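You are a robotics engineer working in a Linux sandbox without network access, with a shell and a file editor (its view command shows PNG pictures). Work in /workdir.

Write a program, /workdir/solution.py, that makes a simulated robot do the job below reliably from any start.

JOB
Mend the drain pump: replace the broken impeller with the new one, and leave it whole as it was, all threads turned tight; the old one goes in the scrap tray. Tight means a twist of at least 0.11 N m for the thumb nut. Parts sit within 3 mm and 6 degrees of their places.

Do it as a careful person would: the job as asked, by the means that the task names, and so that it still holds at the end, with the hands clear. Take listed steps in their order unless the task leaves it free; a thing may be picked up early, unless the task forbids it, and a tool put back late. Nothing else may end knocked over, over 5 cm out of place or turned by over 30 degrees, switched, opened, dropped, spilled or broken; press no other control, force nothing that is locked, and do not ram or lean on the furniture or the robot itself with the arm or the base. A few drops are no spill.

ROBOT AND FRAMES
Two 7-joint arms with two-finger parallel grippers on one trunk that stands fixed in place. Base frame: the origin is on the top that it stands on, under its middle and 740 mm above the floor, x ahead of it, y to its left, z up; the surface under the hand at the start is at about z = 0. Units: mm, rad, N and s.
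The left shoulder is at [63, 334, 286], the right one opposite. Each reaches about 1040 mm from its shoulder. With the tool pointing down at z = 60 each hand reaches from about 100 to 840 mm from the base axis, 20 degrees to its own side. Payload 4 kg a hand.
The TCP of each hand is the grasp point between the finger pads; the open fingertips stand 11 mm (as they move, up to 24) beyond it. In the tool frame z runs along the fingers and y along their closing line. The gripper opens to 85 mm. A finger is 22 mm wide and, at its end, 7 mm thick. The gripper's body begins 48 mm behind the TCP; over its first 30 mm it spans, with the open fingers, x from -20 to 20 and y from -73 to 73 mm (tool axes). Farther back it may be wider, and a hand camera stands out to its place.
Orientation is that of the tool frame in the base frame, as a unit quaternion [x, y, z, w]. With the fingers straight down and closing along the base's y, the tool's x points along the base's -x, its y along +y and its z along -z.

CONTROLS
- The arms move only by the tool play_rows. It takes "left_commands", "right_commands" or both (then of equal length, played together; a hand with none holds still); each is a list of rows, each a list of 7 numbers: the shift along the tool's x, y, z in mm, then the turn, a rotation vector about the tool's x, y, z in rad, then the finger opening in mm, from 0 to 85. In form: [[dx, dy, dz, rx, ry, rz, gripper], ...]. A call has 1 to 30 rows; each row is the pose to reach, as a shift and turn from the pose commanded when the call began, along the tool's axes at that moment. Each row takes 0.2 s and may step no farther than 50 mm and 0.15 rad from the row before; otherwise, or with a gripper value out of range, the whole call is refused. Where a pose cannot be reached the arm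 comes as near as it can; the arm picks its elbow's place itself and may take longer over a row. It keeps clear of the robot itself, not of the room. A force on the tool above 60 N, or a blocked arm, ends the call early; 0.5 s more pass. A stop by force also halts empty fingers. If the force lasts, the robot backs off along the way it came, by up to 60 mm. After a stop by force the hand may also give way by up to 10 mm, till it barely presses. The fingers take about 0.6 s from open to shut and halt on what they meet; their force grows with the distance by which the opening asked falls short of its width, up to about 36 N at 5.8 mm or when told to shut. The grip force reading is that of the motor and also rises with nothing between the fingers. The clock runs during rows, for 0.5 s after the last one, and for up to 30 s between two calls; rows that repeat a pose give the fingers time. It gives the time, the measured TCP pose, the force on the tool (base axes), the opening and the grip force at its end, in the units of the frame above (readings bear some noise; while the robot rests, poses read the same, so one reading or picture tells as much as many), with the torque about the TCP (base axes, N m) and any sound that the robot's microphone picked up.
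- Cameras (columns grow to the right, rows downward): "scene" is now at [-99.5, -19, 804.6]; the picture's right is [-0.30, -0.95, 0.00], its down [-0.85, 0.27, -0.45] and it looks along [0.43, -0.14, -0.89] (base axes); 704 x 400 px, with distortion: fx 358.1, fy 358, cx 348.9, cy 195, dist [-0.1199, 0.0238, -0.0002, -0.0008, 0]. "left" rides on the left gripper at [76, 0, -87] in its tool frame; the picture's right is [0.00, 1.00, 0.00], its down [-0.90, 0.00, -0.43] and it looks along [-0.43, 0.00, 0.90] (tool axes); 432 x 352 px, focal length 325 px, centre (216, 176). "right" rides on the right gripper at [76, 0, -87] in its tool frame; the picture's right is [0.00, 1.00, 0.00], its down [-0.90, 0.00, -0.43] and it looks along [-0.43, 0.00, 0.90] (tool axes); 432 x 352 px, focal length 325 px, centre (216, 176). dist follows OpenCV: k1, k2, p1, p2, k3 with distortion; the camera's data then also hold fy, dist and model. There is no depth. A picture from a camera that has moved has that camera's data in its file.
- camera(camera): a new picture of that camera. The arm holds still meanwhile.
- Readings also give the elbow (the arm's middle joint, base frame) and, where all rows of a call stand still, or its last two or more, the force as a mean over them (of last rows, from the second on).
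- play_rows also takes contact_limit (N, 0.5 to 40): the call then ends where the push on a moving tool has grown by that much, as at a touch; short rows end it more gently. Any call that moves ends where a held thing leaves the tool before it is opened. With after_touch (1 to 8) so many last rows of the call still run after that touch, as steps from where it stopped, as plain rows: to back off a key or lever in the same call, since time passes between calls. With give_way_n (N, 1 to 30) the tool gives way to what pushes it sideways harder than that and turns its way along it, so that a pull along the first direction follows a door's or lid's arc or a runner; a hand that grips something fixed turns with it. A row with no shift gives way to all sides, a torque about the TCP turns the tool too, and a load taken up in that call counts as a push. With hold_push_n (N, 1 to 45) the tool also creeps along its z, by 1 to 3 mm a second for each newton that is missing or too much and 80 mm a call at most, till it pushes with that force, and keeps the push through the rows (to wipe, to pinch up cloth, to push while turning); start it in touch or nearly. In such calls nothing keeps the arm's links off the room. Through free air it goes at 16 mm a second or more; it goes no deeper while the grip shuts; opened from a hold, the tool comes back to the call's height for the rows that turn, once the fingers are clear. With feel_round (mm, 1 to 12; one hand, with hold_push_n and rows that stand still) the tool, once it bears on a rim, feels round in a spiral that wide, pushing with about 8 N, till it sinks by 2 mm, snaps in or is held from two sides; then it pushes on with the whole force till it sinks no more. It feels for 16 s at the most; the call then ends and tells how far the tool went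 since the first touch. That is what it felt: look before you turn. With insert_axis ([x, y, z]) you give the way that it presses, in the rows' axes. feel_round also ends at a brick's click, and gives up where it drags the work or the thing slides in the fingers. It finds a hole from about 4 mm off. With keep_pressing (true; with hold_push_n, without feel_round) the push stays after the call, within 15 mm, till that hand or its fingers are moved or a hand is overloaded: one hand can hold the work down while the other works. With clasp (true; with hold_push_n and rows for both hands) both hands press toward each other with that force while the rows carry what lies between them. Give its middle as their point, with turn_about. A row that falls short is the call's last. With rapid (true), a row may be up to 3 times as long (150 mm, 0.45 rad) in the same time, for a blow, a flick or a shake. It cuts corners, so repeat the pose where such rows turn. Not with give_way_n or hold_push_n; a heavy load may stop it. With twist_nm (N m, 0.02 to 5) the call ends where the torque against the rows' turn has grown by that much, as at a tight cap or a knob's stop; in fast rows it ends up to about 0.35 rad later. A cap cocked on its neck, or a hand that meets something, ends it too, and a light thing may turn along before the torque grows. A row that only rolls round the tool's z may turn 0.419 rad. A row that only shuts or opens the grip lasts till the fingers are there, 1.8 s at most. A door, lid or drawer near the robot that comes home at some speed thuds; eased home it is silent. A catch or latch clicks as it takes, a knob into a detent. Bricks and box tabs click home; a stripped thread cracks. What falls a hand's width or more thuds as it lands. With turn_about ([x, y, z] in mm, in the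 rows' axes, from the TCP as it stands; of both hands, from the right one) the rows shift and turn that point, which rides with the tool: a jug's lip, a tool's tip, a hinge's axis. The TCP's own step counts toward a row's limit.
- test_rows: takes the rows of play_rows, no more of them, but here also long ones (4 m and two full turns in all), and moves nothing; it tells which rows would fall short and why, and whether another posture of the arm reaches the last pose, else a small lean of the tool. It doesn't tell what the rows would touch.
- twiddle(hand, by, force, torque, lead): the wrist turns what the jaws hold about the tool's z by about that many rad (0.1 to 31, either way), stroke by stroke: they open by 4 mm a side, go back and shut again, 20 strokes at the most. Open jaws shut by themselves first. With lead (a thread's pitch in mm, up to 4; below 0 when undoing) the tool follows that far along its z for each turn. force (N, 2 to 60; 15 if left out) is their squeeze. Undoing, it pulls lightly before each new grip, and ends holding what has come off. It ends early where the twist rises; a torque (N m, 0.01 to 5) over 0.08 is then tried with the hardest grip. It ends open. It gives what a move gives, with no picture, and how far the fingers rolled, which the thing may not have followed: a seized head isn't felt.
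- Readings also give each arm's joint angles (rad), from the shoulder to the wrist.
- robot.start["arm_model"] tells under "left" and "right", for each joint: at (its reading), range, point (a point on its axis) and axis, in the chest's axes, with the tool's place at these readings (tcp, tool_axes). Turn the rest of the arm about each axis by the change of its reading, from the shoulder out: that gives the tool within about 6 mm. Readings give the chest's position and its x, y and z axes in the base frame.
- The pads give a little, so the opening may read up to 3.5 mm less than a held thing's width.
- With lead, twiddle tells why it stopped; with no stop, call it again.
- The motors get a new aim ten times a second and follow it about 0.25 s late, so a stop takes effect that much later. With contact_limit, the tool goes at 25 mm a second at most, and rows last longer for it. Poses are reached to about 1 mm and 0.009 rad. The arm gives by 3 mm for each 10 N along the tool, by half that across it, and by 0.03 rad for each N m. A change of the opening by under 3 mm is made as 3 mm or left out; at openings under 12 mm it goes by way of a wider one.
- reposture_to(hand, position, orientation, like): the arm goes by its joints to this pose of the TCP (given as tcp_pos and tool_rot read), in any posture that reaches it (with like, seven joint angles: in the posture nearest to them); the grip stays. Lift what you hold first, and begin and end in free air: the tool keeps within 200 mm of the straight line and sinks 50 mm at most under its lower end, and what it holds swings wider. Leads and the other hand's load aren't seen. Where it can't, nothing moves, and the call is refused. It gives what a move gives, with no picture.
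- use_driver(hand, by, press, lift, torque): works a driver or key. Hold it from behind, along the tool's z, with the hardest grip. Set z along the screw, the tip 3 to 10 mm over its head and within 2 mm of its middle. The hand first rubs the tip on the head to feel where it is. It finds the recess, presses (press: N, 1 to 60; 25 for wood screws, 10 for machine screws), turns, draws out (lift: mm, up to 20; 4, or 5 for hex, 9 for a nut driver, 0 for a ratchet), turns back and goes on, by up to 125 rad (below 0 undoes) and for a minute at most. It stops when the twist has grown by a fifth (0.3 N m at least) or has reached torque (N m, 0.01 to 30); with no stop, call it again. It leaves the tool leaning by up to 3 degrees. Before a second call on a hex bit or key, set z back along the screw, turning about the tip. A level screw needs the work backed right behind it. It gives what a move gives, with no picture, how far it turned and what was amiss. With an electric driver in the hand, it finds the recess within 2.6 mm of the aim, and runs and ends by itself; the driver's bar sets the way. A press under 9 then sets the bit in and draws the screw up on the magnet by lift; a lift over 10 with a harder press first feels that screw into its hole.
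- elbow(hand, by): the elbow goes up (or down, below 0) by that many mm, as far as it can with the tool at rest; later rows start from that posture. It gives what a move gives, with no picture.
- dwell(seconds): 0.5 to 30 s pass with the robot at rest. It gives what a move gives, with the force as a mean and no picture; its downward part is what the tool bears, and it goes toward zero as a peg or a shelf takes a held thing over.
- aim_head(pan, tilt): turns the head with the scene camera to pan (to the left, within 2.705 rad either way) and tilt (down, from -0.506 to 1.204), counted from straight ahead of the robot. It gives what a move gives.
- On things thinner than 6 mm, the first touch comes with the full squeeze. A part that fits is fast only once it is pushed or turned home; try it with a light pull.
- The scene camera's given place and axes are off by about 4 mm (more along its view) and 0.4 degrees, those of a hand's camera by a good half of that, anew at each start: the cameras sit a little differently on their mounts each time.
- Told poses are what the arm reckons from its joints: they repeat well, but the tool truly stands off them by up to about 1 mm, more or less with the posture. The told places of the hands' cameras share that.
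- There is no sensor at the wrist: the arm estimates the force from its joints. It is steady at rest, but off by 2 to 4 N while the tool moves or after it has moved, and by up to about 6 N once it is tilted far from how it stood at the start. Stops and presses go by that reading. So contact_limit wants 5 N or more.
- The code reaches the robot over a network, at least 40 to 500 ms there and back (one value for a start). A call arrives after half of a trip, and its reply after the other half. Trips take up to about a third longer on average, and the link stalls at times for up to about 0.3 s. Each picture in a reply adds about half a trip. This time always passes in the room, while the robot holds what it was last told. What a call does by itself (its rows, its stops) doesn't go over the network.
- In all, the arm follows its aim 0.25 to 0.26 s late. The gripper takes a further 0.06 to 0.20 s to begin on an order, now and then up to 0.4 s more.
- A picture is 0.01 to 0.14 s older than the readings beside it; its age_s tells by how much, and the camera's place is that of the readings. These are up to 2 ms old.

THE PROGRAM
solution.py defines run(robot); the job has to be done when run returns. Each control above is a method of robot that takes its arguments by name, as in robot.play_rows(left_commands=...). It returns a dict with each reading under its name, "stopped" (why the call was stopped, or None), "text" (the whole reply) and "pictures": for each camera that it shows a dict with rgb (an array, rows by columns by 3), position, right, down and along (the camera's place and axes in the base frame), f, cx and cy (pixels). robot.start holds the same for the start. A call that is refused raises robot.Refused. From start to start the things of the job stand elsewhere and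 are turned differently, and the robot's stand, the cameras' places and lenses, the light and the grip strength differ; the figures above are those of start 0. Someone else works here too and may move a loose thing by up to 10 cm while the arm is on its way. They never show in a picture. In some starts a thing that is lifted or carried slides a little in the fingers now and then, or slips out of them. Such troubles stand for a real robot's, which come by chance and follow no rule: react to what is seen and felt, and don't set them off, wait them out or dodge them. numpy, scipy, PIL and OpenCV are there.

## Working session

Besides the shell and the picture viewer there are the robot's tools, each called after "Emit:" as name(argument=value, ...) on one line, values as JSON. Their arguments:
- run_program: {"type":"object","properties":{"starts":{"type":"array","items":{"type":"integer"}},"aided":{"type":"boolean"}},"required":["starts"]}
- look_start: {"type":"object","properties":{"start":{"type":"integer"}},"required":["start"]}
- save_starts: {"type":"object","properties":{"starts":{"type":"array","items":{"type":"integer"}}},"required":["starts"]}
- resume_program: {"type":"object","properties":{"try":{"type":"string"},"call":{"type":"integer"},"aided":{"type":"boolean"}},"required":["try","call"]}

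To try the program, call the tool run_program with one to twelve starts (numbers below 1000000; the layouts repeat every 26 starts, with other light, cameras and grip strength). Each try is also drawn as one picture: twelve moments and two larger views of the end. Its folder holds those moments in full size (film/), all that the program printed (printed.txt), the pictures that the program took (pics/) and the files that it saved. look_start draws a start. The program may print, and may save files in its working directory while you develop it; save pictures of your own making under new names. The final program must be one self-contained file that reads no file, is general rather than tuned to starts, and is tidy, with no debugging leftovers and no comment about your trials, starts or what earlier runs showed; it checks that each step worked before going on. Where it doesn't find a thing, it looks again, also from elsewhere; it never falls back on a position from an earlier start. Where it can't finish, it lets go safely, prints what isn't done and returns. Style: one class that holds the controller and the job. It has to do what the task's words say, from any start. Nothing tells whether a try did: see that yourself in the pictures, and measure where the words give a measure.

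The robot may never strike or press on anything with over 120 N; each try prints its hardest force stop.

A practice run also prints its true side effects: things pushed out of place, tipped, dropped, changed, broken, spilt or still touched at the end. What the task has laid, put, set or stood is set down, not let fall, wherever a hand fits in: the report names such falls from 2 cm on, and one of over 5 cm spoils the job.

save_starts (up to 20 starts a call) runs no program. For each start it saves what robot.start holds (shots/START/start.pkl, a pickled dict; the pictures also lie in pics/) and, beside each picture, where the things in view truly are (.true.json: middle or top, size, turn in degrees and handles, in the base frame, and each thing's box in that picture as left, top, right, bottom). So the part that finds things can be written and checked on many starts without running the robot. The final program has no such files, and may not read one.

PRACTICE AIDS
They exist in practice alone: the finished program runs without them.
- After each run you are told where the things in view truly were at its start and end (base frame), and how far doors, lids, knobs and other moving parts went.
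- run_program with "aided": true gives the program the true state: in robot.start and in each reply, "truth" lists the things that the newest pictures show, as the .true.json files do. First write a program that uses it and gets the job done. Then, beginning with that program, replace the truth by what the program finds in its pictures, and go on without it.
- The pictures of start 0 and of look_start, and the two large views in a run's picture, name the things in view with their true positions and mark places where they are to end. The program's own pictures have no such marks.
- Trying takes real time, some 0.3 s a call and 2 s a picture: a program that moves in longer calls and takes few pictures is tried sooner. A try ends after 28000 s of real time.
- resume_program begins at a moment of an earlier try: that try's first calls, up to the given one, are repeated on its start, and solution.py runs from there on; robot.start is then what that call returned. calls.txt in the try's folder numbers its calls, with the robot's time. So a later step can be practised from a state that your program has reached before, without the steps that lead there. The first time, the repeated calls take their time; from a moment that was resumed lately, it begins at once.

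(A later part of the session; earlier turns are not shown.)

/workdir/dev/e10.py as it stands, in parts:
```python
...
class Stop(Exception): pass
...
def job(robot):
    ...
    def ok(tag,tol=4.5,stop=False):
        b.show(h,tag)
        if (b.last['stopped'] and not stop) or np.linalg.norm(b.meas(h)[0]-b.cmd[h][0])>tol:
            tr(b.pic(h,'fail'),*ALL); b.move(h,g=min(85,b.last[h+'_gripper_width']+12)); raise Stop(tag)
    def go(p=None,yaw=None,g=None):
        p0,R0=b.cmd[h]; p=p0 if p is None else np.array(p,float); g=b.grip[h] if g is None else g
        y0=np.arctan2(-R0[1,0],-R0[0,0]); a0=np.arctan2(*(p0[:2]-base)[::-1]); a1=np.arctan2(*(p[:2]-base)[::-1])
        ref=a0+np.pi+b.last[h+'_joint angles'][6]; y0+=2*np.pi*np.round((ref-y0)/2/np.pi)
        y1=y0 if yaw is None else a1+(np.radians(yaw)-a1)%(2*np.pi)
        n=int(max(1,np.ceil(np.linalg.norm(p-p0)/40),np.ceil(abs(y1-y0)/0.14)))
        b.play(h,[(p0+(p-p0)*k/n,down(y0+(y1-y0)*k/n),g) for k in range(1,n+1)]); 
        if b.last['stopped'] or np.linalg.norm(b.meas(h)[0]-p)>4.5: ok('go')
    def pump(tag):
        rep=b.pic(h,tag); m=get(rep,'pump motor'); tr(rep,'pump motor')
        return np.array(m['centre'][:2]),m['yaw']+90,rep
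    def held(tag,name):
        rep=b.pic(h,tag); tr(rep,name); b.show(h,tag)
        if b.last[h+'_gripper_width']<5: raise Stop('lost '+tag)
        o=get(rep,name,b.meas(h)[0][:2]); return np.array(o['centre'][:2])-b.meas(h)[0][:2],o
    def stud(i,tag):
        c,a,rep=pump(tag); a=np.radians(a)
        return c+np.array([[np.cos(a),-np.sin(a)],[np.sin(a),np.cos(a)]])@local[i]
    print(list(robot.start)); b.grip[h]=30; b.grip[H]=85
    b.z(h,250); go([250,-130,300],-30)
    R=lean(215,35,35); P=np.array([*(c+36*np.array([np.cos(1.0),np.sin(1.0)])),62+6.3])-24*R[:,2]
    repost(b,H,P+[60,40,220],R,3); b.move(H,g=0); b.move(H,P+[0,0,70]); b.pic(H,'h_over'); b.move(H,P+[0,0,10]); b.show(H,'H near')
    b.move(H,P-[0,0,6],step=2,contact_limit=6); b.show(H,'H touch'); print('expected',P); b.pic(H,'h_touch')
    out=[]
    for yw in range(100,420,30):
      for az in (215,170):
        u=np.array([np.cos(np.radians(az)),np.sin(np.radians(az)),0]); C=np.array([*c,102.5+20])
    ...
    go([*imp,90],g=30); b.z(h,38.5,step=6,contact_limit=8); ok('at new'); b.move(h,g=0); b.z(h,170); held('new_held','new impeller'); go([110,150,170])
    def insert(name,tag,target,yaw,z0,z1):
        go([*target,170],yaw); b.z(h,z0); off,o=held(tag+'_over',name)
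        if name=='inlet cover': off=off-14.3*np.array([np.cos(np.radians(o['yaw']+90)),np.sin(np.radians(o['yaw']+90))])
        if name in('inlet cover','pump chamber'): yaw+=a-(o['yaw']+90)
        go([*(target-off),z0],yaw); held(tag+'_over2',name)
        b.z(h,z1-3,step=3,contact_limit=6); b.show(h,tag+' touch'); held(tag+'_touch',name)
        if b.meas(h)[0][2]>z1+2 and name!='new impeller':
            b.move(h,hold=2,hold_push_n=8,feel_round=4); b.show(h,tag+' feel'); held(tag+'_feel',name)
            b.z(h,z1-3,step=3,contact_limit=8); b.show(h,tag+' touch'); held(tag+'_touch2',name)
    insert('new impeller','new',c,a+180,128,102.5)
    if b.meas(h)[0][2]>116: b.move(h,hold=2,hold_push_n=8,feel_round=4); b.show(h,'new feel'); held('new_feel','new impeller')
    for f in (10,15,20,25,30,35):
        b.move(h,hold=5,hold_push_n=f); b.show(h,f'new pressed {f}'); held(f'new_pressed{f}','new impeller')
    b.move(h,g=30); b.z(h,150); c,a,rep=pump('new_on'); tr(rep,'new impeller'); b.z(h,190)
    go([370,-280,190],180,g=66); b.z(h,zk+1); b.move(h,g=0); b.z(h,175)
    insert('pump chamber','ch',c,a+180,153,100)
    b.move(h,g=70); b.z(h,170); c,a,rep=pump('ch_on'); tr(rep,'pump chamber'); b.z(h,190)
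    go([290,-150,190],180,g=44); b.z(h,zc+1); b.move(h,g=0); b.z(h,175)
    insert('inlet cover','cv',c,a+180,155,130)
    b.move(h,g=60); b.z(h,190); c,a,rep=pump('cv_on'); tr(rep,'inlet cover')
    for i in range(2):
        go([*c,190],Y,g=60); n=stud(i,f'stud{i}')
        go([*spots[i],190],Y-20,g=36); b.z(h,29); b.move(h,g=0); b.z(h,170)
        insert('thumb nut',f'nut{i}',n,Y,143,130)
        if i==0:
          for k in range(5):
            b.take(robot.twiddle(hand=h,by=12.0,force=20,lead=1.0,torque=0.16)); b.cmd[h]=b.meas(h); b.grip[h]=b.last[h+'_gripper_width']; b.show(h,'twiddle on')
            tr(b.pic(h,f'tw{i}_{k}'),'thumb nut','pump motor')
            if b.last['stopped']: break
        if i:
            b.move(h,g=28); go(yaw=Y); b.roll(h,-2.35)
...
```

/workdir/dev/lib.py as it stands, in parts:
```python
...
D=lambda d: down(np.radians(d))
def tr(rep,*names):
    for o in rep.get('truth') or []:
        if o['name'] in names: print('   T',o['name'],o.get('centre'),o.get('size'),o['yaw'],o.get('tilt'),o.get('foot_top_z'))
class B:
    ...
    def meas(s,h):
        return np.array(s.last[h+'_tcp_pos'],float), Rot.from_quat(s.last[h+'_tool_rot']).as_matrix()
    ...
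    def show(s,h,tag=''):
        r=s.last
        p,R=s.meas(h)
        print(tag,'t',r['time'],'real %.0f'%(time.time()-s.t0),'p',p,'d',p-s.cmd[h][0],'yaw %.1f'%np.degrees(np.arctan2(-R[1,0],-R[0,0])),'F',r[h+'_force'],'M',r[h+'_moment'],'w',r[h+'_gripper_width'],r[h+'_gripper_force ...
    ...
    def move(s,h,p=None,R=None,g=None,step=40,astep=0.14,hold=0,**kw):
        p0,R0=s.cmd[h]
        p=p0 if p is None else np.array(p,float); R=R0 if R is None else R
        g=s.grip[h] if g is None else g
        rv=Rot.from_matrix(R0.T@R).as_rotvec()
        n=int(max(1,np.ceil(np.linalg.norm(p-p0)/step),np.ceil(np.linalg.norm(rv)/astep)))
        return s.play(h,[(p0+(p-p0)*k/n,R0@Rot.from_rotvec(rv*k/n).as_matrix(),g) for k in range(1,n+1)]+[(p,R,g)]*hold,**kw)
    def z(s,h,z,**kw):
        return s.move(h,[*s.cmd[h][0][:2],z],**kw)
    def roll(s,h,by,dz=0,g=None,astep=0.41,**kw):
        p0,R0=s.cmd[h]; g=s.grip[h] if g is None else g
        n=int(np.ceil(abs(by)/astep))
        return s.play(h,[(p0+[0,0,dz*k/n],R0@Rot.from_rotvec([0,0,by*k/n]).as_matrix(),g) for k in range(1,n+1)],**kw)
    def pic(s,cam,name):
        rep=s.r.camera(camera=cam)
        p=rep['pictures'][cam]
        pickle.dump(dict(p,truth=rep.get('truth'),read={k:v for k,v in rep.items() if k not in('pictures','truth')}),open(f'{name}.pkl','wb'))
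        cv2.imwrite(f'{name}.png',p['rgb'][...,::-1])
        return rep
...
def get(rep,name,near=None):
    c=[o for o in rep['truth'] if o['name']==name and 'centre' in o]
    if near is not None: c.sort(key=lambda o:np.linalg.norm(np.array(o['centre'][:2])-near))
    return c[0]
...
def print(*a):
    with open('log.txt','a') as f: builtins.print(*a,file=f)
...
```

```bash
cd /workdir; cut -c1-200 runs/013_start7/log.txt | sed 's/ \[\]$//; s/\[41.0, 41.0, 21.0\]//; s/\[150.0, 122.0, 109.0\]//'
```

```text
A grip t 488.7 real 8 p [165.7  -3.9 103.2] d [-0.3  0.1  0.7] yaw -179.2 F [0.9, 1.9, 1.5] M [0.05, -0.07, 0.2] w 14.0 31.0 q7 -1.508 
   T broken impeller [166.0, -4.0, 74.0]  -89.0 1 [63.0, 85.0]
   T pump motor [166.0, -4.0, 55.0]  -89.0 0 [0.0, 109.0]
A pull t 490.3 real 12 p [165.6  -5.  103.3] d [-0.4 -1.  -1.2] yaw -179.2 F [0.2, 0.3, -4.3] M [0.06, -0.1, 0.12] w 14.0 30.6 q7 -1.506 
   T broken impeller [166.0, -5.0, 74.0]  -89.0 1 [64.0, 85.0]
   T pump motor [166.0, -5.0, 55.0]  -89.0 0 [0.0, 109.0]
A pull t 491.9 real 15 p [165.6  -5.1 103.8] d [-0.4 -1.1 -2.7] yaw -179.2 F [0.1, -0.9, -6.9] M [0.04, -0.08, 0.07] w 14.0 30.8 q7 -1.506 
   T broken impeller [166.0, -6.0, 75.0]  -89.0 1 [64.0, 86.0]
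   T pump motor [166.0, -5.0, 55.0]  -89.0 0 [0.0, 110.0]
A pull t 493.5 real 18 p [165.2  -4.4 106.2] d [-0.8 -0.4 -2.3] yaw -179.2 F [-0.2, -1.8, -7.3] M [0.1, -0.08, 0.07] w 14.0 30.6 q7 -1.504 
   T broken impeller [165.0, -5.0, 77.0]  -89.0 1 [66.0, 88.0]
   T pump motor [165.0, -5.0, 57.0]  -89.0 0 [3.0, 112.0]
B grip t 502.2 real 29 p [165.9  -4.6 104.9] d [-0.1 -0.6  0.4] yaw -179.2 F [0.4, 0.0, 1.7] M [0.09, 0.09, 0.14] w 14.0 30.1 q7 -1.501 
   T broken impeller [166.0, -5.0, 74.0]  -89.0 2 [63.0, 86.0]
   T pump motor [166.0, -5.0, 55.0]  -89.0 0 [0.0, 109.0]
B pull t 503.7 real 33 p [165.9  -4.6 105. ] d [-0.1 -0.6 -1.5] yaw -179.2 F [0.4, 0.9, -4.6] M [0.11, 0.07, 0.13] w 14.0 30.7 q7 -1.501 
   T broken impeller [166.0, -5.0, 74.0]  -89.0 2 [63.0, 86.0]
   T pump motor [166.0, -5.0, 55.0]  -89.0 0 [0.0, 109.0]
B pull t 505.3 real 36 p [165.8  -4.7 106.8] d [-0.2 -0.7 -1.7] yaw -179.2 F [-0.4, -0.7, -7.2] M [0.06, 0.09, 0.07] w 14.0 30.9 q7 -1.497 
   T broken impeller [166.0, -5.0, 76.0]  -89.0 2 [65.0, 87.0]
   T pump motor [166.0, -5.0, 56.0]  -89.0 0 [1.0, 111.0]
B pull t 506.9 real 40 p [165.9  -4.7 108.4] d [-0.1 -0.7 -2.1] yaw -179.2 F [0.4, -0.9, -7.3] M [0.05, 0.07, 0.04] w 14.0 30.6 q7 -1.496 
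   T broken impeller [166.0, -5.0, 77.0]  -89.0 2 [66.0, 89.0]
   T pump motor [166.0, -5.0, 58.0]  -89.0 0 [3.0, 113.0]
C grip t 520.4 real 59 p [165.8  -4.1 103.3] d [-0.2 -0.1  0.3] yaw 19.9 F [1.1, -0.4, 2.2] M [0.01, 0.12, 0.21] w 13.2 31.2 q7 1.243 
   T broken impeller [166.0, -4.0, 74.0]  -90.0 1 [63.0, 85.0]
   T pump motor [166.0, -5.0, 55.0]  -89.0 0 [0.0, 109.0]
C pull t 522.1 real 63 p [165.8  -4.2 103.4] d [-0.2 -0.2 -1.6] yaw 19.9 F [1.1, 0.5, -4.4] M [0.04, 0.15, 0.2] w 13.2 30.5 q7 1.243 
   T broken impeller [166.0, -4.0, 74.0]  -90.0 1 [63.0, 85.0]
   T pump motor [166.0, -5.0, 55.0]  -89.0 0 [0.0, 109.0]
C pull t 523.8 real 68 p [165.8  -4.3 104.9] d [-0.2 -0.3 -2.1] yaw 19.9 F [0.9, -1.0, -6.6] M [0.06, 0.13, 0.11] w 13.2 31.0 q7 1.246 
   T broken impeller [166.0, -5.0, 76.0]  -90.0 1 [65.0, 87.0]
   T pump motor [166.0, -5.0, 56.0]  -89.0 0 [1.0, 111.0]
C pull t 525.3 real 72 p [166.   -4.3 107.3] d [ 0.  -0.3 -1.7] yaw 19.9 F [1.2, -0.7, -7.4] M [0.12, 0.06, -0.01] w 13.2 30.8 q7 1.251 
   T broken impeller [166.0, -5.0, 78.0]  -90.0 1 [67.0, 89.0]
   T pump motor [166.0, -5.0, 58.0]  -89.0 0 [3.0, 113.0]
```

```bash
cd /workdir; cat > dev/e11.py <<'E'
def run(robot):
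    b=B(robot); h='right'; b.grip[h]=30; S={'c':np.array([166,-4.])}
    def st(tag):
        rep=b.pic(h,'p'); i=get(rep,'broken impeller'); m=get(rep,'pump motor'); S['c']=np.array(m['centre'][:2]); r=b.last
        print(tag,'t',r['time'],'p',r[h+'_tcp_pos'],'F',r[h+'_force'],'w',r[h+'_gripper_width'],r[h+'_gripper_force'],'| imp',i['centre'][:2],i['foot_top_z'],i['tilt'],'| pump',m['centre'][:2],m['foot_top_z'],m['yaw'],r['stopped'] or '')
        return m['foot_top_z'][0],i['foot_top_z'][0]
    def attempt(tag,z,yaw,g0,g,twist,off=(0,0)):
        c=S['c']+off
        b.move(h,[*c,125],D(yaw),g=g0); b.z(h,z,step=4,contact_limit=8); b.move(h,g=g,hold=3); st(tag+' grip')
        if twist: b.roll(h,-twist/2); st(tag+' turned')
        for k in range(3):
            if twist: b.roll(h,twist*(-1)**k,dz=3,astep=0.2)
            else: b.z(h,z+3*(k+1),hold=1)
            p,i=st(tag+' pull')
            if p>2: b.z(h,z); break
        b.move(h,g=g0); st(tag+' let go'); b.z(h,125)
    attempt('twist',103,200,30,0,1.6)
    attempt('light',103,200,30,13,0)
    attempt('plain',103,200,30,0,0)
    attempt('vanes',88,181,54,0,0)
    attempt('vanes light',88,181,54,37,0)
    attempt('twist off',103,200,30,0,1.6,(1,1.5))
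    attempt('twist light',103,200,30,12,1.0,(-1,-1))
    attempt('low',101,200,30,0,0)
E
cat dev/lib.py dev/e11.py > solution.py
```

```text
(no output)
```

Emit:
resume_program(try="010_start7", call=210, aided=true)

```text
start 7: the program ran to its end; ended at 607 s after 110 calls; force stops 0; side effects: none; picture: runs/014_start7/film.png
truly, at the start (base frame, mm): new impeller middle [22.0, 151.0, 11.0], turned -27.0 degrees; pump chamber middle [160.0, 0.0, 76.0], turned -90.0 degrees; inlet cover middle [174.0, 0.0, 108.0], turned -90.0 degrees; thumb nut middle [210.0, 0.0, 104.0], turned -90.0 degrees; thumb nut middle [139.0, 45.0, 104.0], turned -90.0 degrees; thumb nut middle [139.0, -45.0, 104.0], turned -90.0 degrees; scrap tray top [124.0, 174.0, 4.0], turned -84.0 degrees; leaflet middle [502.0, 67.0, 133.0], turned -90.0 degrees; pump motor middle [160.0, 0.0, 55.0], turned -90.0 degrees; scrap tray middle [124.0, 174.0, 13.0], turned -84.0 degrees
truly, at the end (base frame, mm): new impeller middle [22.0, 151.0, 11.0], turned -27.0 degrees; pump chamber middle [370.0, -280.0, 14.0], turned -89.0 degrees; inlet cover middle [304.0, -151.0, 18.0], turned -90.0 degrees; thumb nut middle [299.0, 81.0, 8.0], turned -114.0 degrees; broken impeller middle [168.0, -6.0, 83.0], turned 148.0 degrees; scrap tray top [124.0, 174.0, 4.0], turned -84.0 degrees; pump motor middle [168.0, -6.0, 55.0], turned -89.0 degrees; scrap tray middle [124.0, 174.0, 13.0], turned -84.0 degrees; leaflet middle [502.0, 67.0, 133.0], turned -90.0 degrees
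```

```bash
cd /workdir; cut -c1-220 runs/014_start7/log.txt
```

```text
twist grip t 488.7 p [165.5, -3.7, 103.7] F [0.0, 1.5, 1.4] w 13.2 30.5 | imp [166.0, -4.0] [63.0, 85.0] 1 | pump [166.0, -4.0] [0.0, 109.0] -89.0 
twist turned t 490.4 p [165.6, -4.8, 103.8] F [-0.3, 0.8, 1.8] w 13.2 30.9 | imp [166.0, -4.0] [64.0, 85.0] 0 | pump [166.0, -4.0] [0.0, 109.0] -89.0 
twist pull t 493.2 p [165.4, -3.8, 105.8] F [-1.5, 1.1, -0.2] w 13.2 30.5 | imp [166.0, -4.0] [65.0, 87.0] 1 | pump [166.0, -4.0] [0.0, 109.0] -89.0 
twist pull t 495.9 p [166.0, -4.6, 109.6] F [0.3, 0.1, -0.9] w 13.2 31.1 | imp [167.0, -4.0] [69.0, 91.0] 0 | pump [166.0, -4.0] [0.0, 109.0] -89.0 
twist pull t 498.7 p [165.9, -4.2, 112.0] F [1.1, 0.5, -3.1] w 13.2 31.0 | imp [167.0, -5.0] [71.0, 93.0] 1 | pump [166.0, -4.0] [0.0, 109.0] -89.0 
twist let go t 500.5 p [165.9, -4.1, 113.0] F [0.9, 0.2, -0.9] w 30.0 0.0 | imp [167.0, -5.0] [72.0, 93.0] 1 | pump [166.0, -4.0] [0.0, 109.0] -89.0 
light grip t 507.8 p [165.9, -3.9, 104.9] F [1.5, -1.3, 6.1] w 13.2 1.2 | imp [166.0, -4.0] [68.0, 89.0] 0 | pump [166.0, -4.0] [0.0, 109.0] -89.0 
light pull t 509.4 p [165.6, -4.0, 106.1] F [1.3, -1.7, -0.8] w 13.2 0.7 | imp [166.0, -4.0] [68.0, 89.0] 0 | pump [166.0, -4.0] [0.0, 109.0] -89.0 
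light pull t 511.0 p [165.6, -4.0, 109.3] F [2.2, -2.1, -1.3] w 13.2 0.4 | imp [166.0, -4.0] [68.0, 89.0] 0 | pump [166.0, -4.0] [0.0, 109.0] -89.0 
light pull t 512.5 p [165.7, -4.0, 112.6] F [1.9, -0.8, -1.0] w 12.8 0.1 | imp [166.0, -4.0] [68.0, 89.0] 0 | pump [166.0, -4.0] [0.0, 109.0] -89.0 
light let go t 514.1 p [165.6, -4.2, 112.3] F [1.9, -0.8, -1.0] w 30.0 0.0 | imp [166.0, -4.0] [68.0, 89.0] 0 | pump [166.0, -4.0] [0.0, 109.0] -89.0 
plain grip t 520.4 p [165.5, -3.8, 104.2] F [1.0, 0.7, 3.5] w 12.8 30.4 | imp [166.0, -4.0] [67.0, 88.0] 0 | pump [166.0, -4.0] [0.0, 109.0] -89.0 
plain pull t 522.1 p [165.8, -4.9, 104.1] F [1.4, -0.1, -4.6] w 12.8 30.7 | imp [167.0, -5.0] [67.0, 88.0] 1 | pump [166.0, -5.0] [0.0, 109.0] -89.0 
plain pull t 523.8 p [165.9, -4.5, 107.0] F [1.0, -0.5, -7.6] w 12.8 30.4 | imp [167.0, -5.0] [69.0, 91.0] 1 | pump [167.0, -5.0] [2.0, 112.0] -89.0 
plain pull t 525.3 p [166.0, -3.9, 115.1] F [1.5, -1.8, 0.1] w 12.8 31.2 | imp [167.0, -4.0] [77.0, 100.0] 2 | pump [168.0, -5.0] [0.0, 109.0] -88.0 
plain let go t 527.4 p [166.0, -4.9, 115.3] F [0.6, -1.2, 0.1] w 30.0 0.2 | imp [167.0, -5.0] [75.0, 100.0] 3 | pump [168.0, -5.0] [0.0, 109.0] -88.0 
vanes grip t 534.8 p [168.1, -4.7, 88.8] F [0.9, 0.6, 1.1] w 39.6 30.9 | imp [167.0, -5.0] [75.0, 100.0] 3 | pump [168.0, -5.0] [0.0, 109.0] -89.0 
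vanes pull t 536.4 p [167.7, -5.8, 91.5] F [1.0, -0.7, 0.4] w 39.6 30.6 | imp [167.0, -6.0] [78.0, 103.0] 3 | pump [168.0, -5.0] [0.0, 109.0] -89.0 
vanes pull t 538.0 p [167.7, -5.4, 94.8] F [0.7, -1.0, 0.6] w 39.6 30.4 | imp [167.0, -6.0] [81.0, 106.0] 3 | pump [168.0, -5.0] [0.0, 109.0] -89.0 
vanes pull t 539.5 p [167.9, -5.5, 97.8] F [0.5, -0.3, 0.2] w 39.6 30.6 | imp [167.0, -6.0] [84.0, 109.0] 3 | pump [168.0, -5.0] [0.0, 109.0] -89.0 
vanes let go t 541.3 p [167.9, -5.6, 97.6] F [0.5, -0.4, 0.4] w 54.8 0.1 | imp [167.0, -6.0] [74.0, 99.0] 5 | pump [168.0, -5.0] [0.0, 109.0] -89.0 
vanes light grip t 548.3 p [167.6, -5.2, 88.5] F [0.6, -1.4, -1.0] w 39.6 17.5 | imp [167.0, -6.0] [74.0, 99.0] 5 | pump [168.0, -5.0] [0.0, 109.0] -89.0 
vanes light pull t 549.9 p [167.7, -5.1, 91.9] F [0.9, -2.0, -1.2] w 39.6 17.5 | imp [167.0, -6.0] [77.0, 102.0] 5 | pump [168.0, -5.0] [0.0, 109.0] -89.0 
vanes light pull t 551.5 p [167.6, -5.0, 94.4] F [1.5, -1.2, -1.4] w 39.6 17.1 | imp [167.0, -6.0] [80.0, 105.0] 5 | pump [168.0, -5.0] [0.0, 109.0] -89.0 
vanes light pull t 553.0 p [167.6, -5.0, 97.6] F [1.8, -1.7, -0.8] w 39.6 17.1 | imp [167.0, -6.0] [83.0, 107.0] 5 | pump [168.0, -5.0] [0.0, 109.0] -89.0 
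vanes light let go t 554.8 p [167.5, -5.0, 97.5] F [1.7, -1.8, -0.7] w 53.6 0.0 | imp [167.0, -6.0] [74.0, 98.0] 3 | pump [168.0, -5.0] [0.0, 109.0] -89.0 
twist off grip t 561.6 p [168.6, -4.3, 103.9] F [0.8, -0.1, 3.1] w 13.2 30.8 | imp [168.0, -5.0] [66.0, 88.0] 1 | pump [168.0, -5.0] [0.0, 109.0] -89.0 
twist off turned t 563.3 p [168.1, -4.2, 104.2] F [-0.4, -1.4, 1.0] w 13.2 31.0 | imp [168.0, -6.0] [67.0, 88.0] 1 | pump [168.0, -5.0] [0.0, 109.0] -89.0 
twist off pull t 566.0 p [168.8, -5.2, 105.5] F [0.2, -3.9, -1.4] w 13.2 30.9 | imp [168.0, -5.0] [68.0, 89.0] 1 | pump [168.0, -5.0] [0.0, 109.0] -89.0 
twist off pull t 568.9 p [168.2, -3.5, 109.7] F [0.0, 0.4, 0.4] w 13.2 30.7 | imp [168.0, -5.0] [72.0, 93.0] 1 | pump [168.0, -5.0] [0.0, 109.0] -88.0 
twist off pull t 571.6 p [168.5, -4.6, 111.7] F [1.2, -2.7, -0.7] w 13.2 30.4 | imp [168.0, -5.0] [74.0, 96.0] 1 | pump [168.0, -5.0] [0.0, 109.0] -88.0 
twist off let go t 573.4 p [168.7, -3.4, 112.8] F [-0.7, 0.0, -0.3] w 30.0 0.0 | imp [168.0, -5.0] [74.0, 96.0] 1 | pump [168.0, -5.0] [0.0, 109.0] -88.0 
twist light grip t 581.3 p [166.3, -5.8, 107.1] F [-1.5, 0.3, 2.1] w 12.8 1.2 | imp [168.0, -5.0] [69.0, 91.0] 1 | pump [168.0, -5.0] [0.0, 109.0] -88.0 
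twist light turned t 583.4 p [166.6, -6.9, 106.7] F [-0.1, -0.2, 1.6] w 12.8 30.7 | imp [168.0, -5.0] [69.0, 91.0] 1 | pump [168.0, -5.0] [0.0, 109.0] -88.0 
twist light pull t 585.5 p [165.9, -5.8, 108.9] F [-2.1, 2.1, -0.9] w 12.8 30.9 | imp [168.0, -6.0] [71.0, 93.0] 1 | pump [168.0, -6.0] [0.0, 109.0] -89.0 
twist light pull t 587.8 p [166.7, -6.9, 112.0] F [1.1, -1.5, -2.9] w 12.8 30.8 | imp [168.0, -6.0] [74.0, 96.0] 1 | pump [168.0, -6.0] [0.0, 109.0] -89.0 
twist light pull t 590.0 p [166.6, -6.6, 115.8] F [-2.1, -0.1, 0.0] w 12.8 30.9 | imp [169.0, -7.0] [78.0, 100.0] 1 | pump [168.0, -6.0] [0.0, 109.0] -89.0 
twist light let go t 591.6 p [166.7, -6.6, 115.8] F [-1.6, -0.6, -0.2] w 30.0 0.1 | imp [168.0, -7.0] [74.0, 100.0] 5 | pump [168.0, -6.0] [0.0, 109.0] -89.0 
low grip t 598.7 p [168.0, -5.8, 101.1] F [0.1, -0.1, 0.4] w 14.0 30.6 | imp [168.0, -6.0] [64.0, 85.0] 1 | pump [168.0, -6.0] [0.0, 109.0] -89.0 
low pull t 600.2 p [168.1, -6.2, 103.5] F [-0.6, -0.4, -2.6] w 14.0 30.9 | imp [168.0, -6.0] [66.0, 87.0] 1 | pump [168.0, -6.0] [0.0, 109.0] -89.0 
low pull t 602.0 p [168.1, -6.1, 105.9] F [0.2, -0.3, -2.4] w 14.0 31.0 | imp [168.0, -6.0] [68.0, 90.0] 1 | pump [168.0, -6.0] [0.0, 109.0] -89.0 
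low pull t 603.5 p [168.0, -6.0, 109.3] F [-0.2, -0.5, -2.5] w 14.0 30.5 | imp [168.0, -6.0] [72.0, 93.0] 1 | pump [168.0, -6.0] [0.0, 109.0] -89.0 
low let go t 605.1 p [168.1, -6.0, 109.3] F [-0.2, -0.4, -0.2] w 30.0 0.1 | imp [168.0, -6.0] [72.0, 93.0] 0 | pump [168.0, -6.0] [0.0, 109.0] -89.0 
```

```bash
cd /workdir; python3 - <<'E'
s=open('dev/e10.py').read()
a=s.index("    print(list(robot.start))"); b=s.index("    def insert(")
s=s[:a]+'''    b.grip[h]=30
    go([*c,125],181,g=54); b.z(h,88,step=4,contact_limit=8); ok('at vanes'); b.move(h,g=0); held('old_grip','broken impeller')
    b.roll(h,-0.6)
    for k in range(6):
        b.roll(h,1.2*(-1)**k,dz=3,astep=0.2); b.show(h,'pull'); tr(b.pic(h,f'pull{k}'),'broken impeller','pump motor')
    b.z(h,160); held('old_held','broken impeller')
    go([250,-60,160],200); b.z(h,50); held('old_held2','broken impeller'); b.z(h,20,step=3,contact_limit=5); ok('old down',stop=True); zi=b.cmd[h][0][2]
    b.move(h,g=56); b.z(h,90); tr(b.pic(h,'old_laid'),'broken impeller'); b.z(h,170)
    for i,y in enumerate((-70,70,0)):
        go([*c,150],Y+y,g=85); c,a,rep=pump(f'bare{i}')
    go([*c,125],181,g=54); pump('bare3'); b.z(h,170)
    go([250,-60,170],200); b.z(h,zi+1); b.move(h,g=0); b.z(h,160)
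'''+s[b:]
s=s.replace("insert('new impeller','new',c,a+180,128,102.5)","insert('broken impeller','new',c,a+180,112,88)").replace("name!='new impeller'","name!='broken impeller'")
s=s.replace("    if b.meas(h)[0][2]>116: b.move(h,hold=2,hold_push_n=8,feel_round=4); b.show(h,'new feel'); held('new_feel','new impeller')\n","")
s=s.replace("for f in (10,15,20,25,30,35):","for f in (8,15):").replace("held(f'new_pressed{f}','new impeller')","held(f'new_pressed{f}','broken impeller')")
s=s.replace("b.move(h,g=30); b.z(h,150); c,a,rep=pump('new_on'); tr(rep,'new impeller')","b.move(h,g=54); b.z(h,150); c,a,rep=pump('new_on'); tr(rep,'broken impeller')")
open('dev/e12.py','w').write(s)
E
cat dev/lib.py dev/e12.py > solution.py; python3 -c "import solution"
```

```text
(no output)
```

Emit:
resume_program(try="010_start7", call=210, aided=true)

```text
start 7: the program ran to its end; ended at 538 s after 43 calls; force stops 0; side effects: none; picture: runs/015_start7/film.png
truly, at the start (base frame, mm): new impeller middle [22.0, 151.0, 11.0], turned -27.0 degrees; pump chamber middle [160.0, 0.0, 76.0], turned -90.0 degrees; inlet cover middle [174.0, 0.0, 108.0], turned -90.0 degrees; thumb nut middle [210.0, 0.0, 104.0], turned -90.0 degrees; thumb nut middle [139.0, 45.0, 104.0], turned -90.0 degrees; thumb nut middle [139.0, -45.0, 104.0], turned -90.0 degrees; scrap tray top [124.0, 174.0, 4.0], turned -84.0 degrees; leaflet middle [502.0, 67.0, 133.0], turned -90.0 degrees; pump motor middle [160.0, 0.0, 55.0], turned -90.0 degrees; scrap tray middle [124.0, 174.0, 13.0], turned -84.0 degrees
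truly, at the end (base frame, mm): new impeller middle [22.0, 151.0, 11.0], turned -27.0 degrees; pump chamber middle [370.0, -280.0, 14.0], turned -89.0 degrees; inlet cover middle [212.0, -154.0, 18.0], turned -89.0 degrees; thumb nut middle [299.0, 81.0, 8.0], turned -114.0 degrees; broken impeller middle [250.0, -61.0, 11.0], turned -70.0 degrees; scrap tray top [124.0, 174.0, 4.0], turned -84.0 degrees; pump motor middle [167.0, -3.0, 55.0], turned -87.0 degrees; scrap tray middle [124.0, 174.0, 13.0], turned -84.0 degrees; leaflet middle [502.0, 67.0, 133.0], turned -90.0 degrees
```

```bash
cd /workdir; cat > dev/lg.sh <<'E'
#!/bin/bash
sed -E 's/ \[\]$//; s/\[(41.0, 41.0, 21.0|150.0, 122.0, 109.0|21.0, 21.0, 16.0|110.0, 120.0, 28.0|110.0, 90.0, 36.0)\] //; s/ real [0-9]+//; s/\.0([],])/\1/g; s/stopped in row [0-9]+ \(right hand\): //; s/; the commanded pose now.*//' "$1" | cut -c1-330
E
chmod +x dev/lg.sh; dev/lg.sh runs/015_start7/log.txt
```

```text
at vanes t 487.7 p [165.4  -4.6  88.3] d [-0.6 -0.6  0.3] yaw -179.2 F [0, -0.7, 0.1] M [0, -0.02, 0.06] w 54.4 0.1 q7 -1.522 
   T broken impeller [166, -4, 74] -89.0 0 [64, 85]
old_grip t 489.1 p [165.4  -4.   88.9] d [-0.6  0.   0.9] yaw -179.1 F [-1.9, 2, 0.5] M [-0.07, -0.02, -0.05] w 40.0 30.3 q7 -1.525 
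pull t 492.6 p [165.8  -3.8  91. ] d [-0.2  0.2  0. ] yaw 146.5 F [0.5, -0.8, -1.2] M [0.15, 0.09, 0.25] w 40.0 30.6 q7 -1.983 
   T broken impeller [166, -5, 77] -123.0 0 [66, 87]
   T pump motor [166, -4, 55] -89.0 0 [0, 109]
pull t 494.9 p [165.7  -4.3  94.6] d [-0.3 -0.3  0.6] yaw -144.5 F [2.4, -2.3, 0.4] M [0.37, 0.39, 0.02] w 40.0 31.0 q7 -1.077 
   T broken impeller [166, -4, 80] -54.0 0 [69, 91]
   T pump motor [166, -4, 55] -89.0 0 [0, 109]
pull t 497.4 p [165.5  -3.7  97.1] d [-0.5  0.3  0.1] yaw 146.5 F [-0.4, -0.8, -0.9] M [0.05, -0.2, 0.06] w 40.0 31.0 q7 -2.005 
   T broken impeller [166, -5, 83] -123.0 0 [72, 93]
   T pump motor [166, -4, 55] -89.0 0 [0, 109]
pull t 499.8 p [165.6  -4.6 100.3] d [-0.4 -0.6  0.3] yaw -144.5 F [-0.1, 0.1, -2.6] M [-0.2, -0.11, 0.1] w 40.0 31.2 q7 -1.047 
   T broken impeller [166, -5, 86] -54.0 0 [75, 96]
   T pump motor [166, -4, 55] -89.0 0 [0, 109]
pull t 502.1 p [165.6  -4.2 103.5] d [-0.4 -0.2  0.5] yaw 146.4 F [0.1, -0.3, -1.2] M [-0.03, -0.11, 0.22] w 40.0 30.6 q7 -1.993 
   T broken impeller [166, -5, 89] -123.0 0 [78, 100]
   T pump motor [166, -4, 55] -89.0 0 [0, 109]
pull t 504.4 p [165.9  -4.2 106.3] d [-0.1 -0.2  0.3] yaw -144.4 F [0.9, -1.8, -0.9] M [0.26, 0.09, 0.09] w 40.0 31.5 q7 -1.045 
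   T broken impeller [166, -4, 92] -54.0 0 [81, 102]
   T pump motor [166, -4, 55] -89.0 0 [0, 109]
   T broken impeller [166, -5, 146] -54.0 0 [136, 157]
old_held t 506.0 p [165.3  -4.5 161.2] d [-0.7 -0.5  1.2] yaw -144.5 F [0.6, 1.6, 0.8] M [-0.27, -0.01, 0.16] w 40.0 30.5 q7 -0.937 
   T broken impeller [249, -61, 36] -69.0 0 [25, 46]
old_held2 t 509.3 p [249.4 -60.6  50.8] d [-0.6 -0.6  0.8] yaw -159.8 F [0.6, -1.2, -0.9] M [0.18, -0.05, 0.09] w 40.0 31.1 q7 -1.073 
old down t 511.3 p [250.5 -60.9  43.9] d [0. 0. 0.] yaw -159.7 F [1.3, -2.9, 1.4] M [0.15, 0.19, 0.26] w 40.0 30.4 q7 -1.075 the force on the tool changed by as much as was asked
   T broken impeller [250, -61, 11] -70.0 0 [0, 21]
   T pump motor [167, -3, 55] -88.0 0 [0, 109]
   T pump motor [167, -3, 55] -88.0 0 [0, 109]
   T pump motor [167, -3, 55] -88.0 0 [0, 109]
   T pump motor [167, -3, 55] -88.0 0 [0, 109]
   T broken impeller [250, -61, 11] -70.0 0 [0, 21]
new_over t 537.6 p [166.4  -1.1 112.3] d [-0.6  1.9  0.3] yaw -178.3 F [0.3, -0.4, 1.7] M [-0.08, -0.05, 0.19] w 0.0 22.6 q7 -1.492 
STOP lost new_over
```

```bash
cd /workdir; python3 - <<'E'
s=open('dev/e12.py').read()
a=s.index("    go([250,-60,160],200)"); b=s.index("    def insert(")
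s=s[:a]+'''    for i,y in enumerate((-70,70,0)):
        R=D(Y+y); go([*(c-R[:2,0]*-42),160],Y+y); c,a,rep=pump(f'bare{i}')
    def pick(name,xy,z,g,yaw=None):
        for k in range(3):
            go([*xy,190],yaw or 180,g=g); b.z(h,z+50); o=get(b.pic(h,'pre_'+name[:5]),name,xy)
            if name!='thumb nut': yaw=o['yaw']+270
            f=lambda o: np.array(o['centre'][:2])-(14.3 if name=='inlet cover' else 0)*np.array([np.cos(np.radians(o['yaw']+90)),np.sin(np.radians(o['yaw']+90))])
            xy=f(o); go([*xy,z+50],yaw); b.z(h,z,step=10,contact_limit=8); o=get(b.pic(h,'at_'+name[:5]),name,xy); b.show(h,'at '+name)
            if np.linalg.norm(f(o)-xy)<3: break
            xy=f(o); b.z(h,190)
        b.move(h,g=0); b.z(h,175)
'''+s[b:]
s=s.replace("go([370,-280,190],180,g=66); b.z(h,zk+1); b.move(h,g=0); b.z(h,175)","pick('pump chamber',np.array([370,-280.]),41,66)")
s=s.replace("go([290,-150,190],180,g=44); b.z(h,zc+1); b.move(h,g=0); b.z(h,175)","pick('inlet cover',np.array([290,-150.]),41,44)")
s=s.replace("go([*spots[i],190],Y-20,g=36); b.z(h,29); b.move(h,g=0); b.z(h,170)","pick('thumb nut',np.array(spots[i],float),29,36,Y-20)")
open('dev/e12.py','w').write(s)
E
cat dev/lib.py dev/e12.py > solution.py; python3 -c "import solution"
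```

```text
(no output)
```

Emit:
resume_program(try="010_start7", call=210, aided=true)

```text
start 7: the program ran to its end; ended at 541 s after 43 calls; force stops 0; side effects: none; picture: runs/016_start7/film.png
truly, at the start (base frame, mm): new impeller middle [22.0, 151.0, 11.0], turned -27.0 degrees; pump chamber middle [160.0, 0.0, 76.0], turned -90.0 degrees; inlet cover middle [174.0, 0.0, 108.0], turned -90.0 degrees; thumb nut middle [210.0, 0.0, 104.0], turned -90.0 degrees; thumb nut middle [139.0, 45.0, 104.0], turned -90.0 degrees; thumb nut middle [139.0, -45.0, 104.0], turned -90.0 degrees; scrap tray top [124.0, 174.0, 4.0], turned -84.0 degrees; leaflet middle [502.0, 67.0, 133.0], turned -90.0 degrees; pump motor middle [160.0, 0.0, 55.0], turned -90.0 degrees; scrap tray middle [124.0, 174.0, 13.0], turned -84.0 degrees
truly, at the end (base frame, mm): new impeller middle [22.0, 151.0, 11.0], turned -27.0 degrees; pump chamber middle [370.0, -280.0, 14.0], turned -89.0 degrees; inlet cover middle [304.0, -151.0, 18.0], turned -90.0 degrees; thumb nut middle [300.0, -39.0, 8.0], turned -126.0 degrees; thumb nut middle [301.0, 21.0, 8.0], turned -117.0 degrees; thumb nut middle [299.0, 81.0, 8.0], turned -114.0 degrees; broken impeller middle [166.0, -5.0, 74.0], turned -88.0 degrees; scrap tray top [124.0, 174.0, 4.0], turned -84.0 degrees; pump motor middle [166.0, -4.0, 55.0], turned -89.0 degrees; leaflet middle [502.0, 67.0, 133.0], turned -90.0 degrees
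```

```bash
cd /workdir; dev/lg.sh runs/016_start7/log.txt | tail -n +24
```

```text
   T pump motor [166, -4, 55] -89.0 0 [0, 109]
   T pump motor [166, -4, 55] -89.0 0 [0, 109]
   T pump motor [166, -4, 55] -89.0 0 [0, 109]
   T broken impeller [166, -5, 98] -88.0 0 [87, 108]
new_over t 521.1 p [165.4  -5.1 112.3] d [-0.6 -1.1  0.3] yaw -178.9 F [0.9, -0.9, 0.9] M [0.22, 0.17, 0.12] w 40.0 30.9 q7 -1.527 
   T broken impeller [166, -5, 98] -88.0 0 [87, 108]
new_over2 t 522.4 p [165.5  -4.8 112.6] d [ 0.1 -0.7  0.6] yaw -178.9 F [0.9, -0.8, 0.9] M [0.22, 0.17, 0.12] w 40.0 30.6 q7 -1.527 
new touch t 525.7 p [165.5  -4.   88.7] d [0. 0. 0.] yaw -178.9 F [1, 0.8, 0.9] M [-0.08, -0.01, 0.25] w 40.0 31.0 q7 -1.564 the force on the tool changed by as much as was asked
   T broken impeller [166, -5, 74] -88.0 0 [63, 85]
new_touch t 525.7 p [165.5  -4.   88.7] d [0. 0. 0.] yaw -178.9 F [1, 0.8, 0.9] M [-0.08, -0.01, 0.25] w 40.0 31.0 q7 -1.564 the force on the tool changed by as much as was asked
new pressed 8 t 528.1 p [165.5  -4.   88.7] d [0. 0. 0.] yaw -178.9 F [0.3, -1.3, 8.2] M [-0.09, 0.04, 0.27] w 40.0 30.8 q7 -1.566 
   T broken impeller [166, -5, 74] -88.0 0 [63, 85]
new_pressed8 t 528.1 p [165.5  -4.   88.7] d [0. 0. 0.] yaw -178.9 F [0.3, -1.3, 8.2] M [-0.09, 0.04, 0.27] w 40.0 30.8 q7 -1.566 
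new pressed 15 t 530.4 p [165.4  -4.   88.6] d [0. 0. 0.] yaw -178.9 F [1.5, -2.4, 15.3] M [-0.1, 0.02, 0.26] w 40.0 30.8 q7 -1.569 
   T broken impeller [166, -5, 74] -88.0 0 [64, 85]
new_pressed15 t 530.4 p [165.4  -4.   88.6] d [0. 0. 0.] yaw -178.9 F [1.5, -2.4, 15.3] M [-0.1, 0.02, 0.26] w 40.0 30.8 q7 -1.569 
   T pump motor [166, -4, 55] -89.0 0 [0, 109]
   T broken impeller [166, -5, 74] -88.0 0 [64, 85]
go t 538.4 p [ 368.9 -279.7  185.4] d [-1.1  0.3 -4.6] yaw 179.8 F [-0.6, 0, 1.3] M [-0.06, -0.09, 0.16] w 66.0 0.2 q7 -0.201 
   T new impeller [22, 151, 11] -27.0 0 [0, 21]
   T pump chamber [370, -280, 14] -89.0 0 [0, 28]
   T inlet cover [304, -151, 18] -90.0 0 [0, 36]
   T thumb nut [299, 81, 8] -114.0 0 [0, 16]
   T broken impeller [166, -5, 74] -88.0 0 [64, 85]
   T pump motor [166, -4, 55] -89.0 0 [0, 109]
STOP go
```

```bash
cd /workdir; python3 - <<'E'
s=open('dev/e12.py').read()
s=s.replace("        if b.last['stopped'] or np.linalg.norm(b.meas(h)[0]-p)>4.5: ok('go')","        if not b.last['stopped'] and np.linalg.norm(b.meas(h)[0]-p)>2.5: b.show(h,'lag'); b.move(h,hold=1); b.show(h,'settled')\n        if b.last['stopped'] or np.linalg.norm(b.meas(h)[0]-p)>8: ok('go')")
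s=s.replace("tol=4.5","tol=8")
open('dev/e12.py','w').write(s)
E
cat dev/lib.py dev/e12.py > solution.py; python3 -c "import solution"
```

```text
(no output)
```

Emit:
resume_program(try="010_start7", call=210, aided=true)

```text
start 7: the program ran to its end; ended at 1078 s after 192 calls; force stops 0; side effects: none; picture: runs/017_start7/film.png
truly, at the start (base frame, mm): new impeller middle [22.0, 151.0, 11.0], turned -27.0 degrees; pump chamber middle [160.0, 0.0, 76.0], turned -90.0 degrees; inlet cover middle [174.0, 0.0, 108.0], turned -90.0 degrees; thumb nut middle [210.0, 0.0, 104.0], turned -90.0 degrees; thumb nut middle [139.0, 45.0, 104.0], turned -90.0 degrees; thumb nut middle [139.0, -45.0, 104.0], turned -90.0 degrees; scrap tray top [124.0, 174.0, 4.0], turned -84.0 degrees; leaflet middle [502.0, 67.0, 133.0], turned -90.0 degrees; pump motor middle [160.0, 0.0, 55.0], turned -90.0 degrees; scrap tray middle [124.0, 174.0, 13.0], turned -84.0 degrees
truly, at the end (base frame, mm): new impeller middle [22.0, 151.0, 11.0], turned -27.0 degrees; pump chamber middle [171.0, 2.0, 76.0], turned -78.0 degrees; inlet cover middle [189.0, 6.0, 110.0], turned -78.0 degrees; thumb nut middle [221.0, 12.0, 101.0], turned -95.0 degrees; thumb nut middle [-62.0, 103.0, 11.0], turned -8.0 degrees; broken impeller middle [172.0, 2.0, 74.0], turned -78.0 degrees; scrap tray top [124.0, 178.0, 4.0], turned -82.0 degrees; pump motor middle [172.0, 2.0, 55.0], turned -78.0 degrees; scrap tray middle [124.0, 178.0, 13.0], turned -82.0 degrees; leaflet middle [502.0, 67.0, 133.0], turned -90.0 degrees
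```

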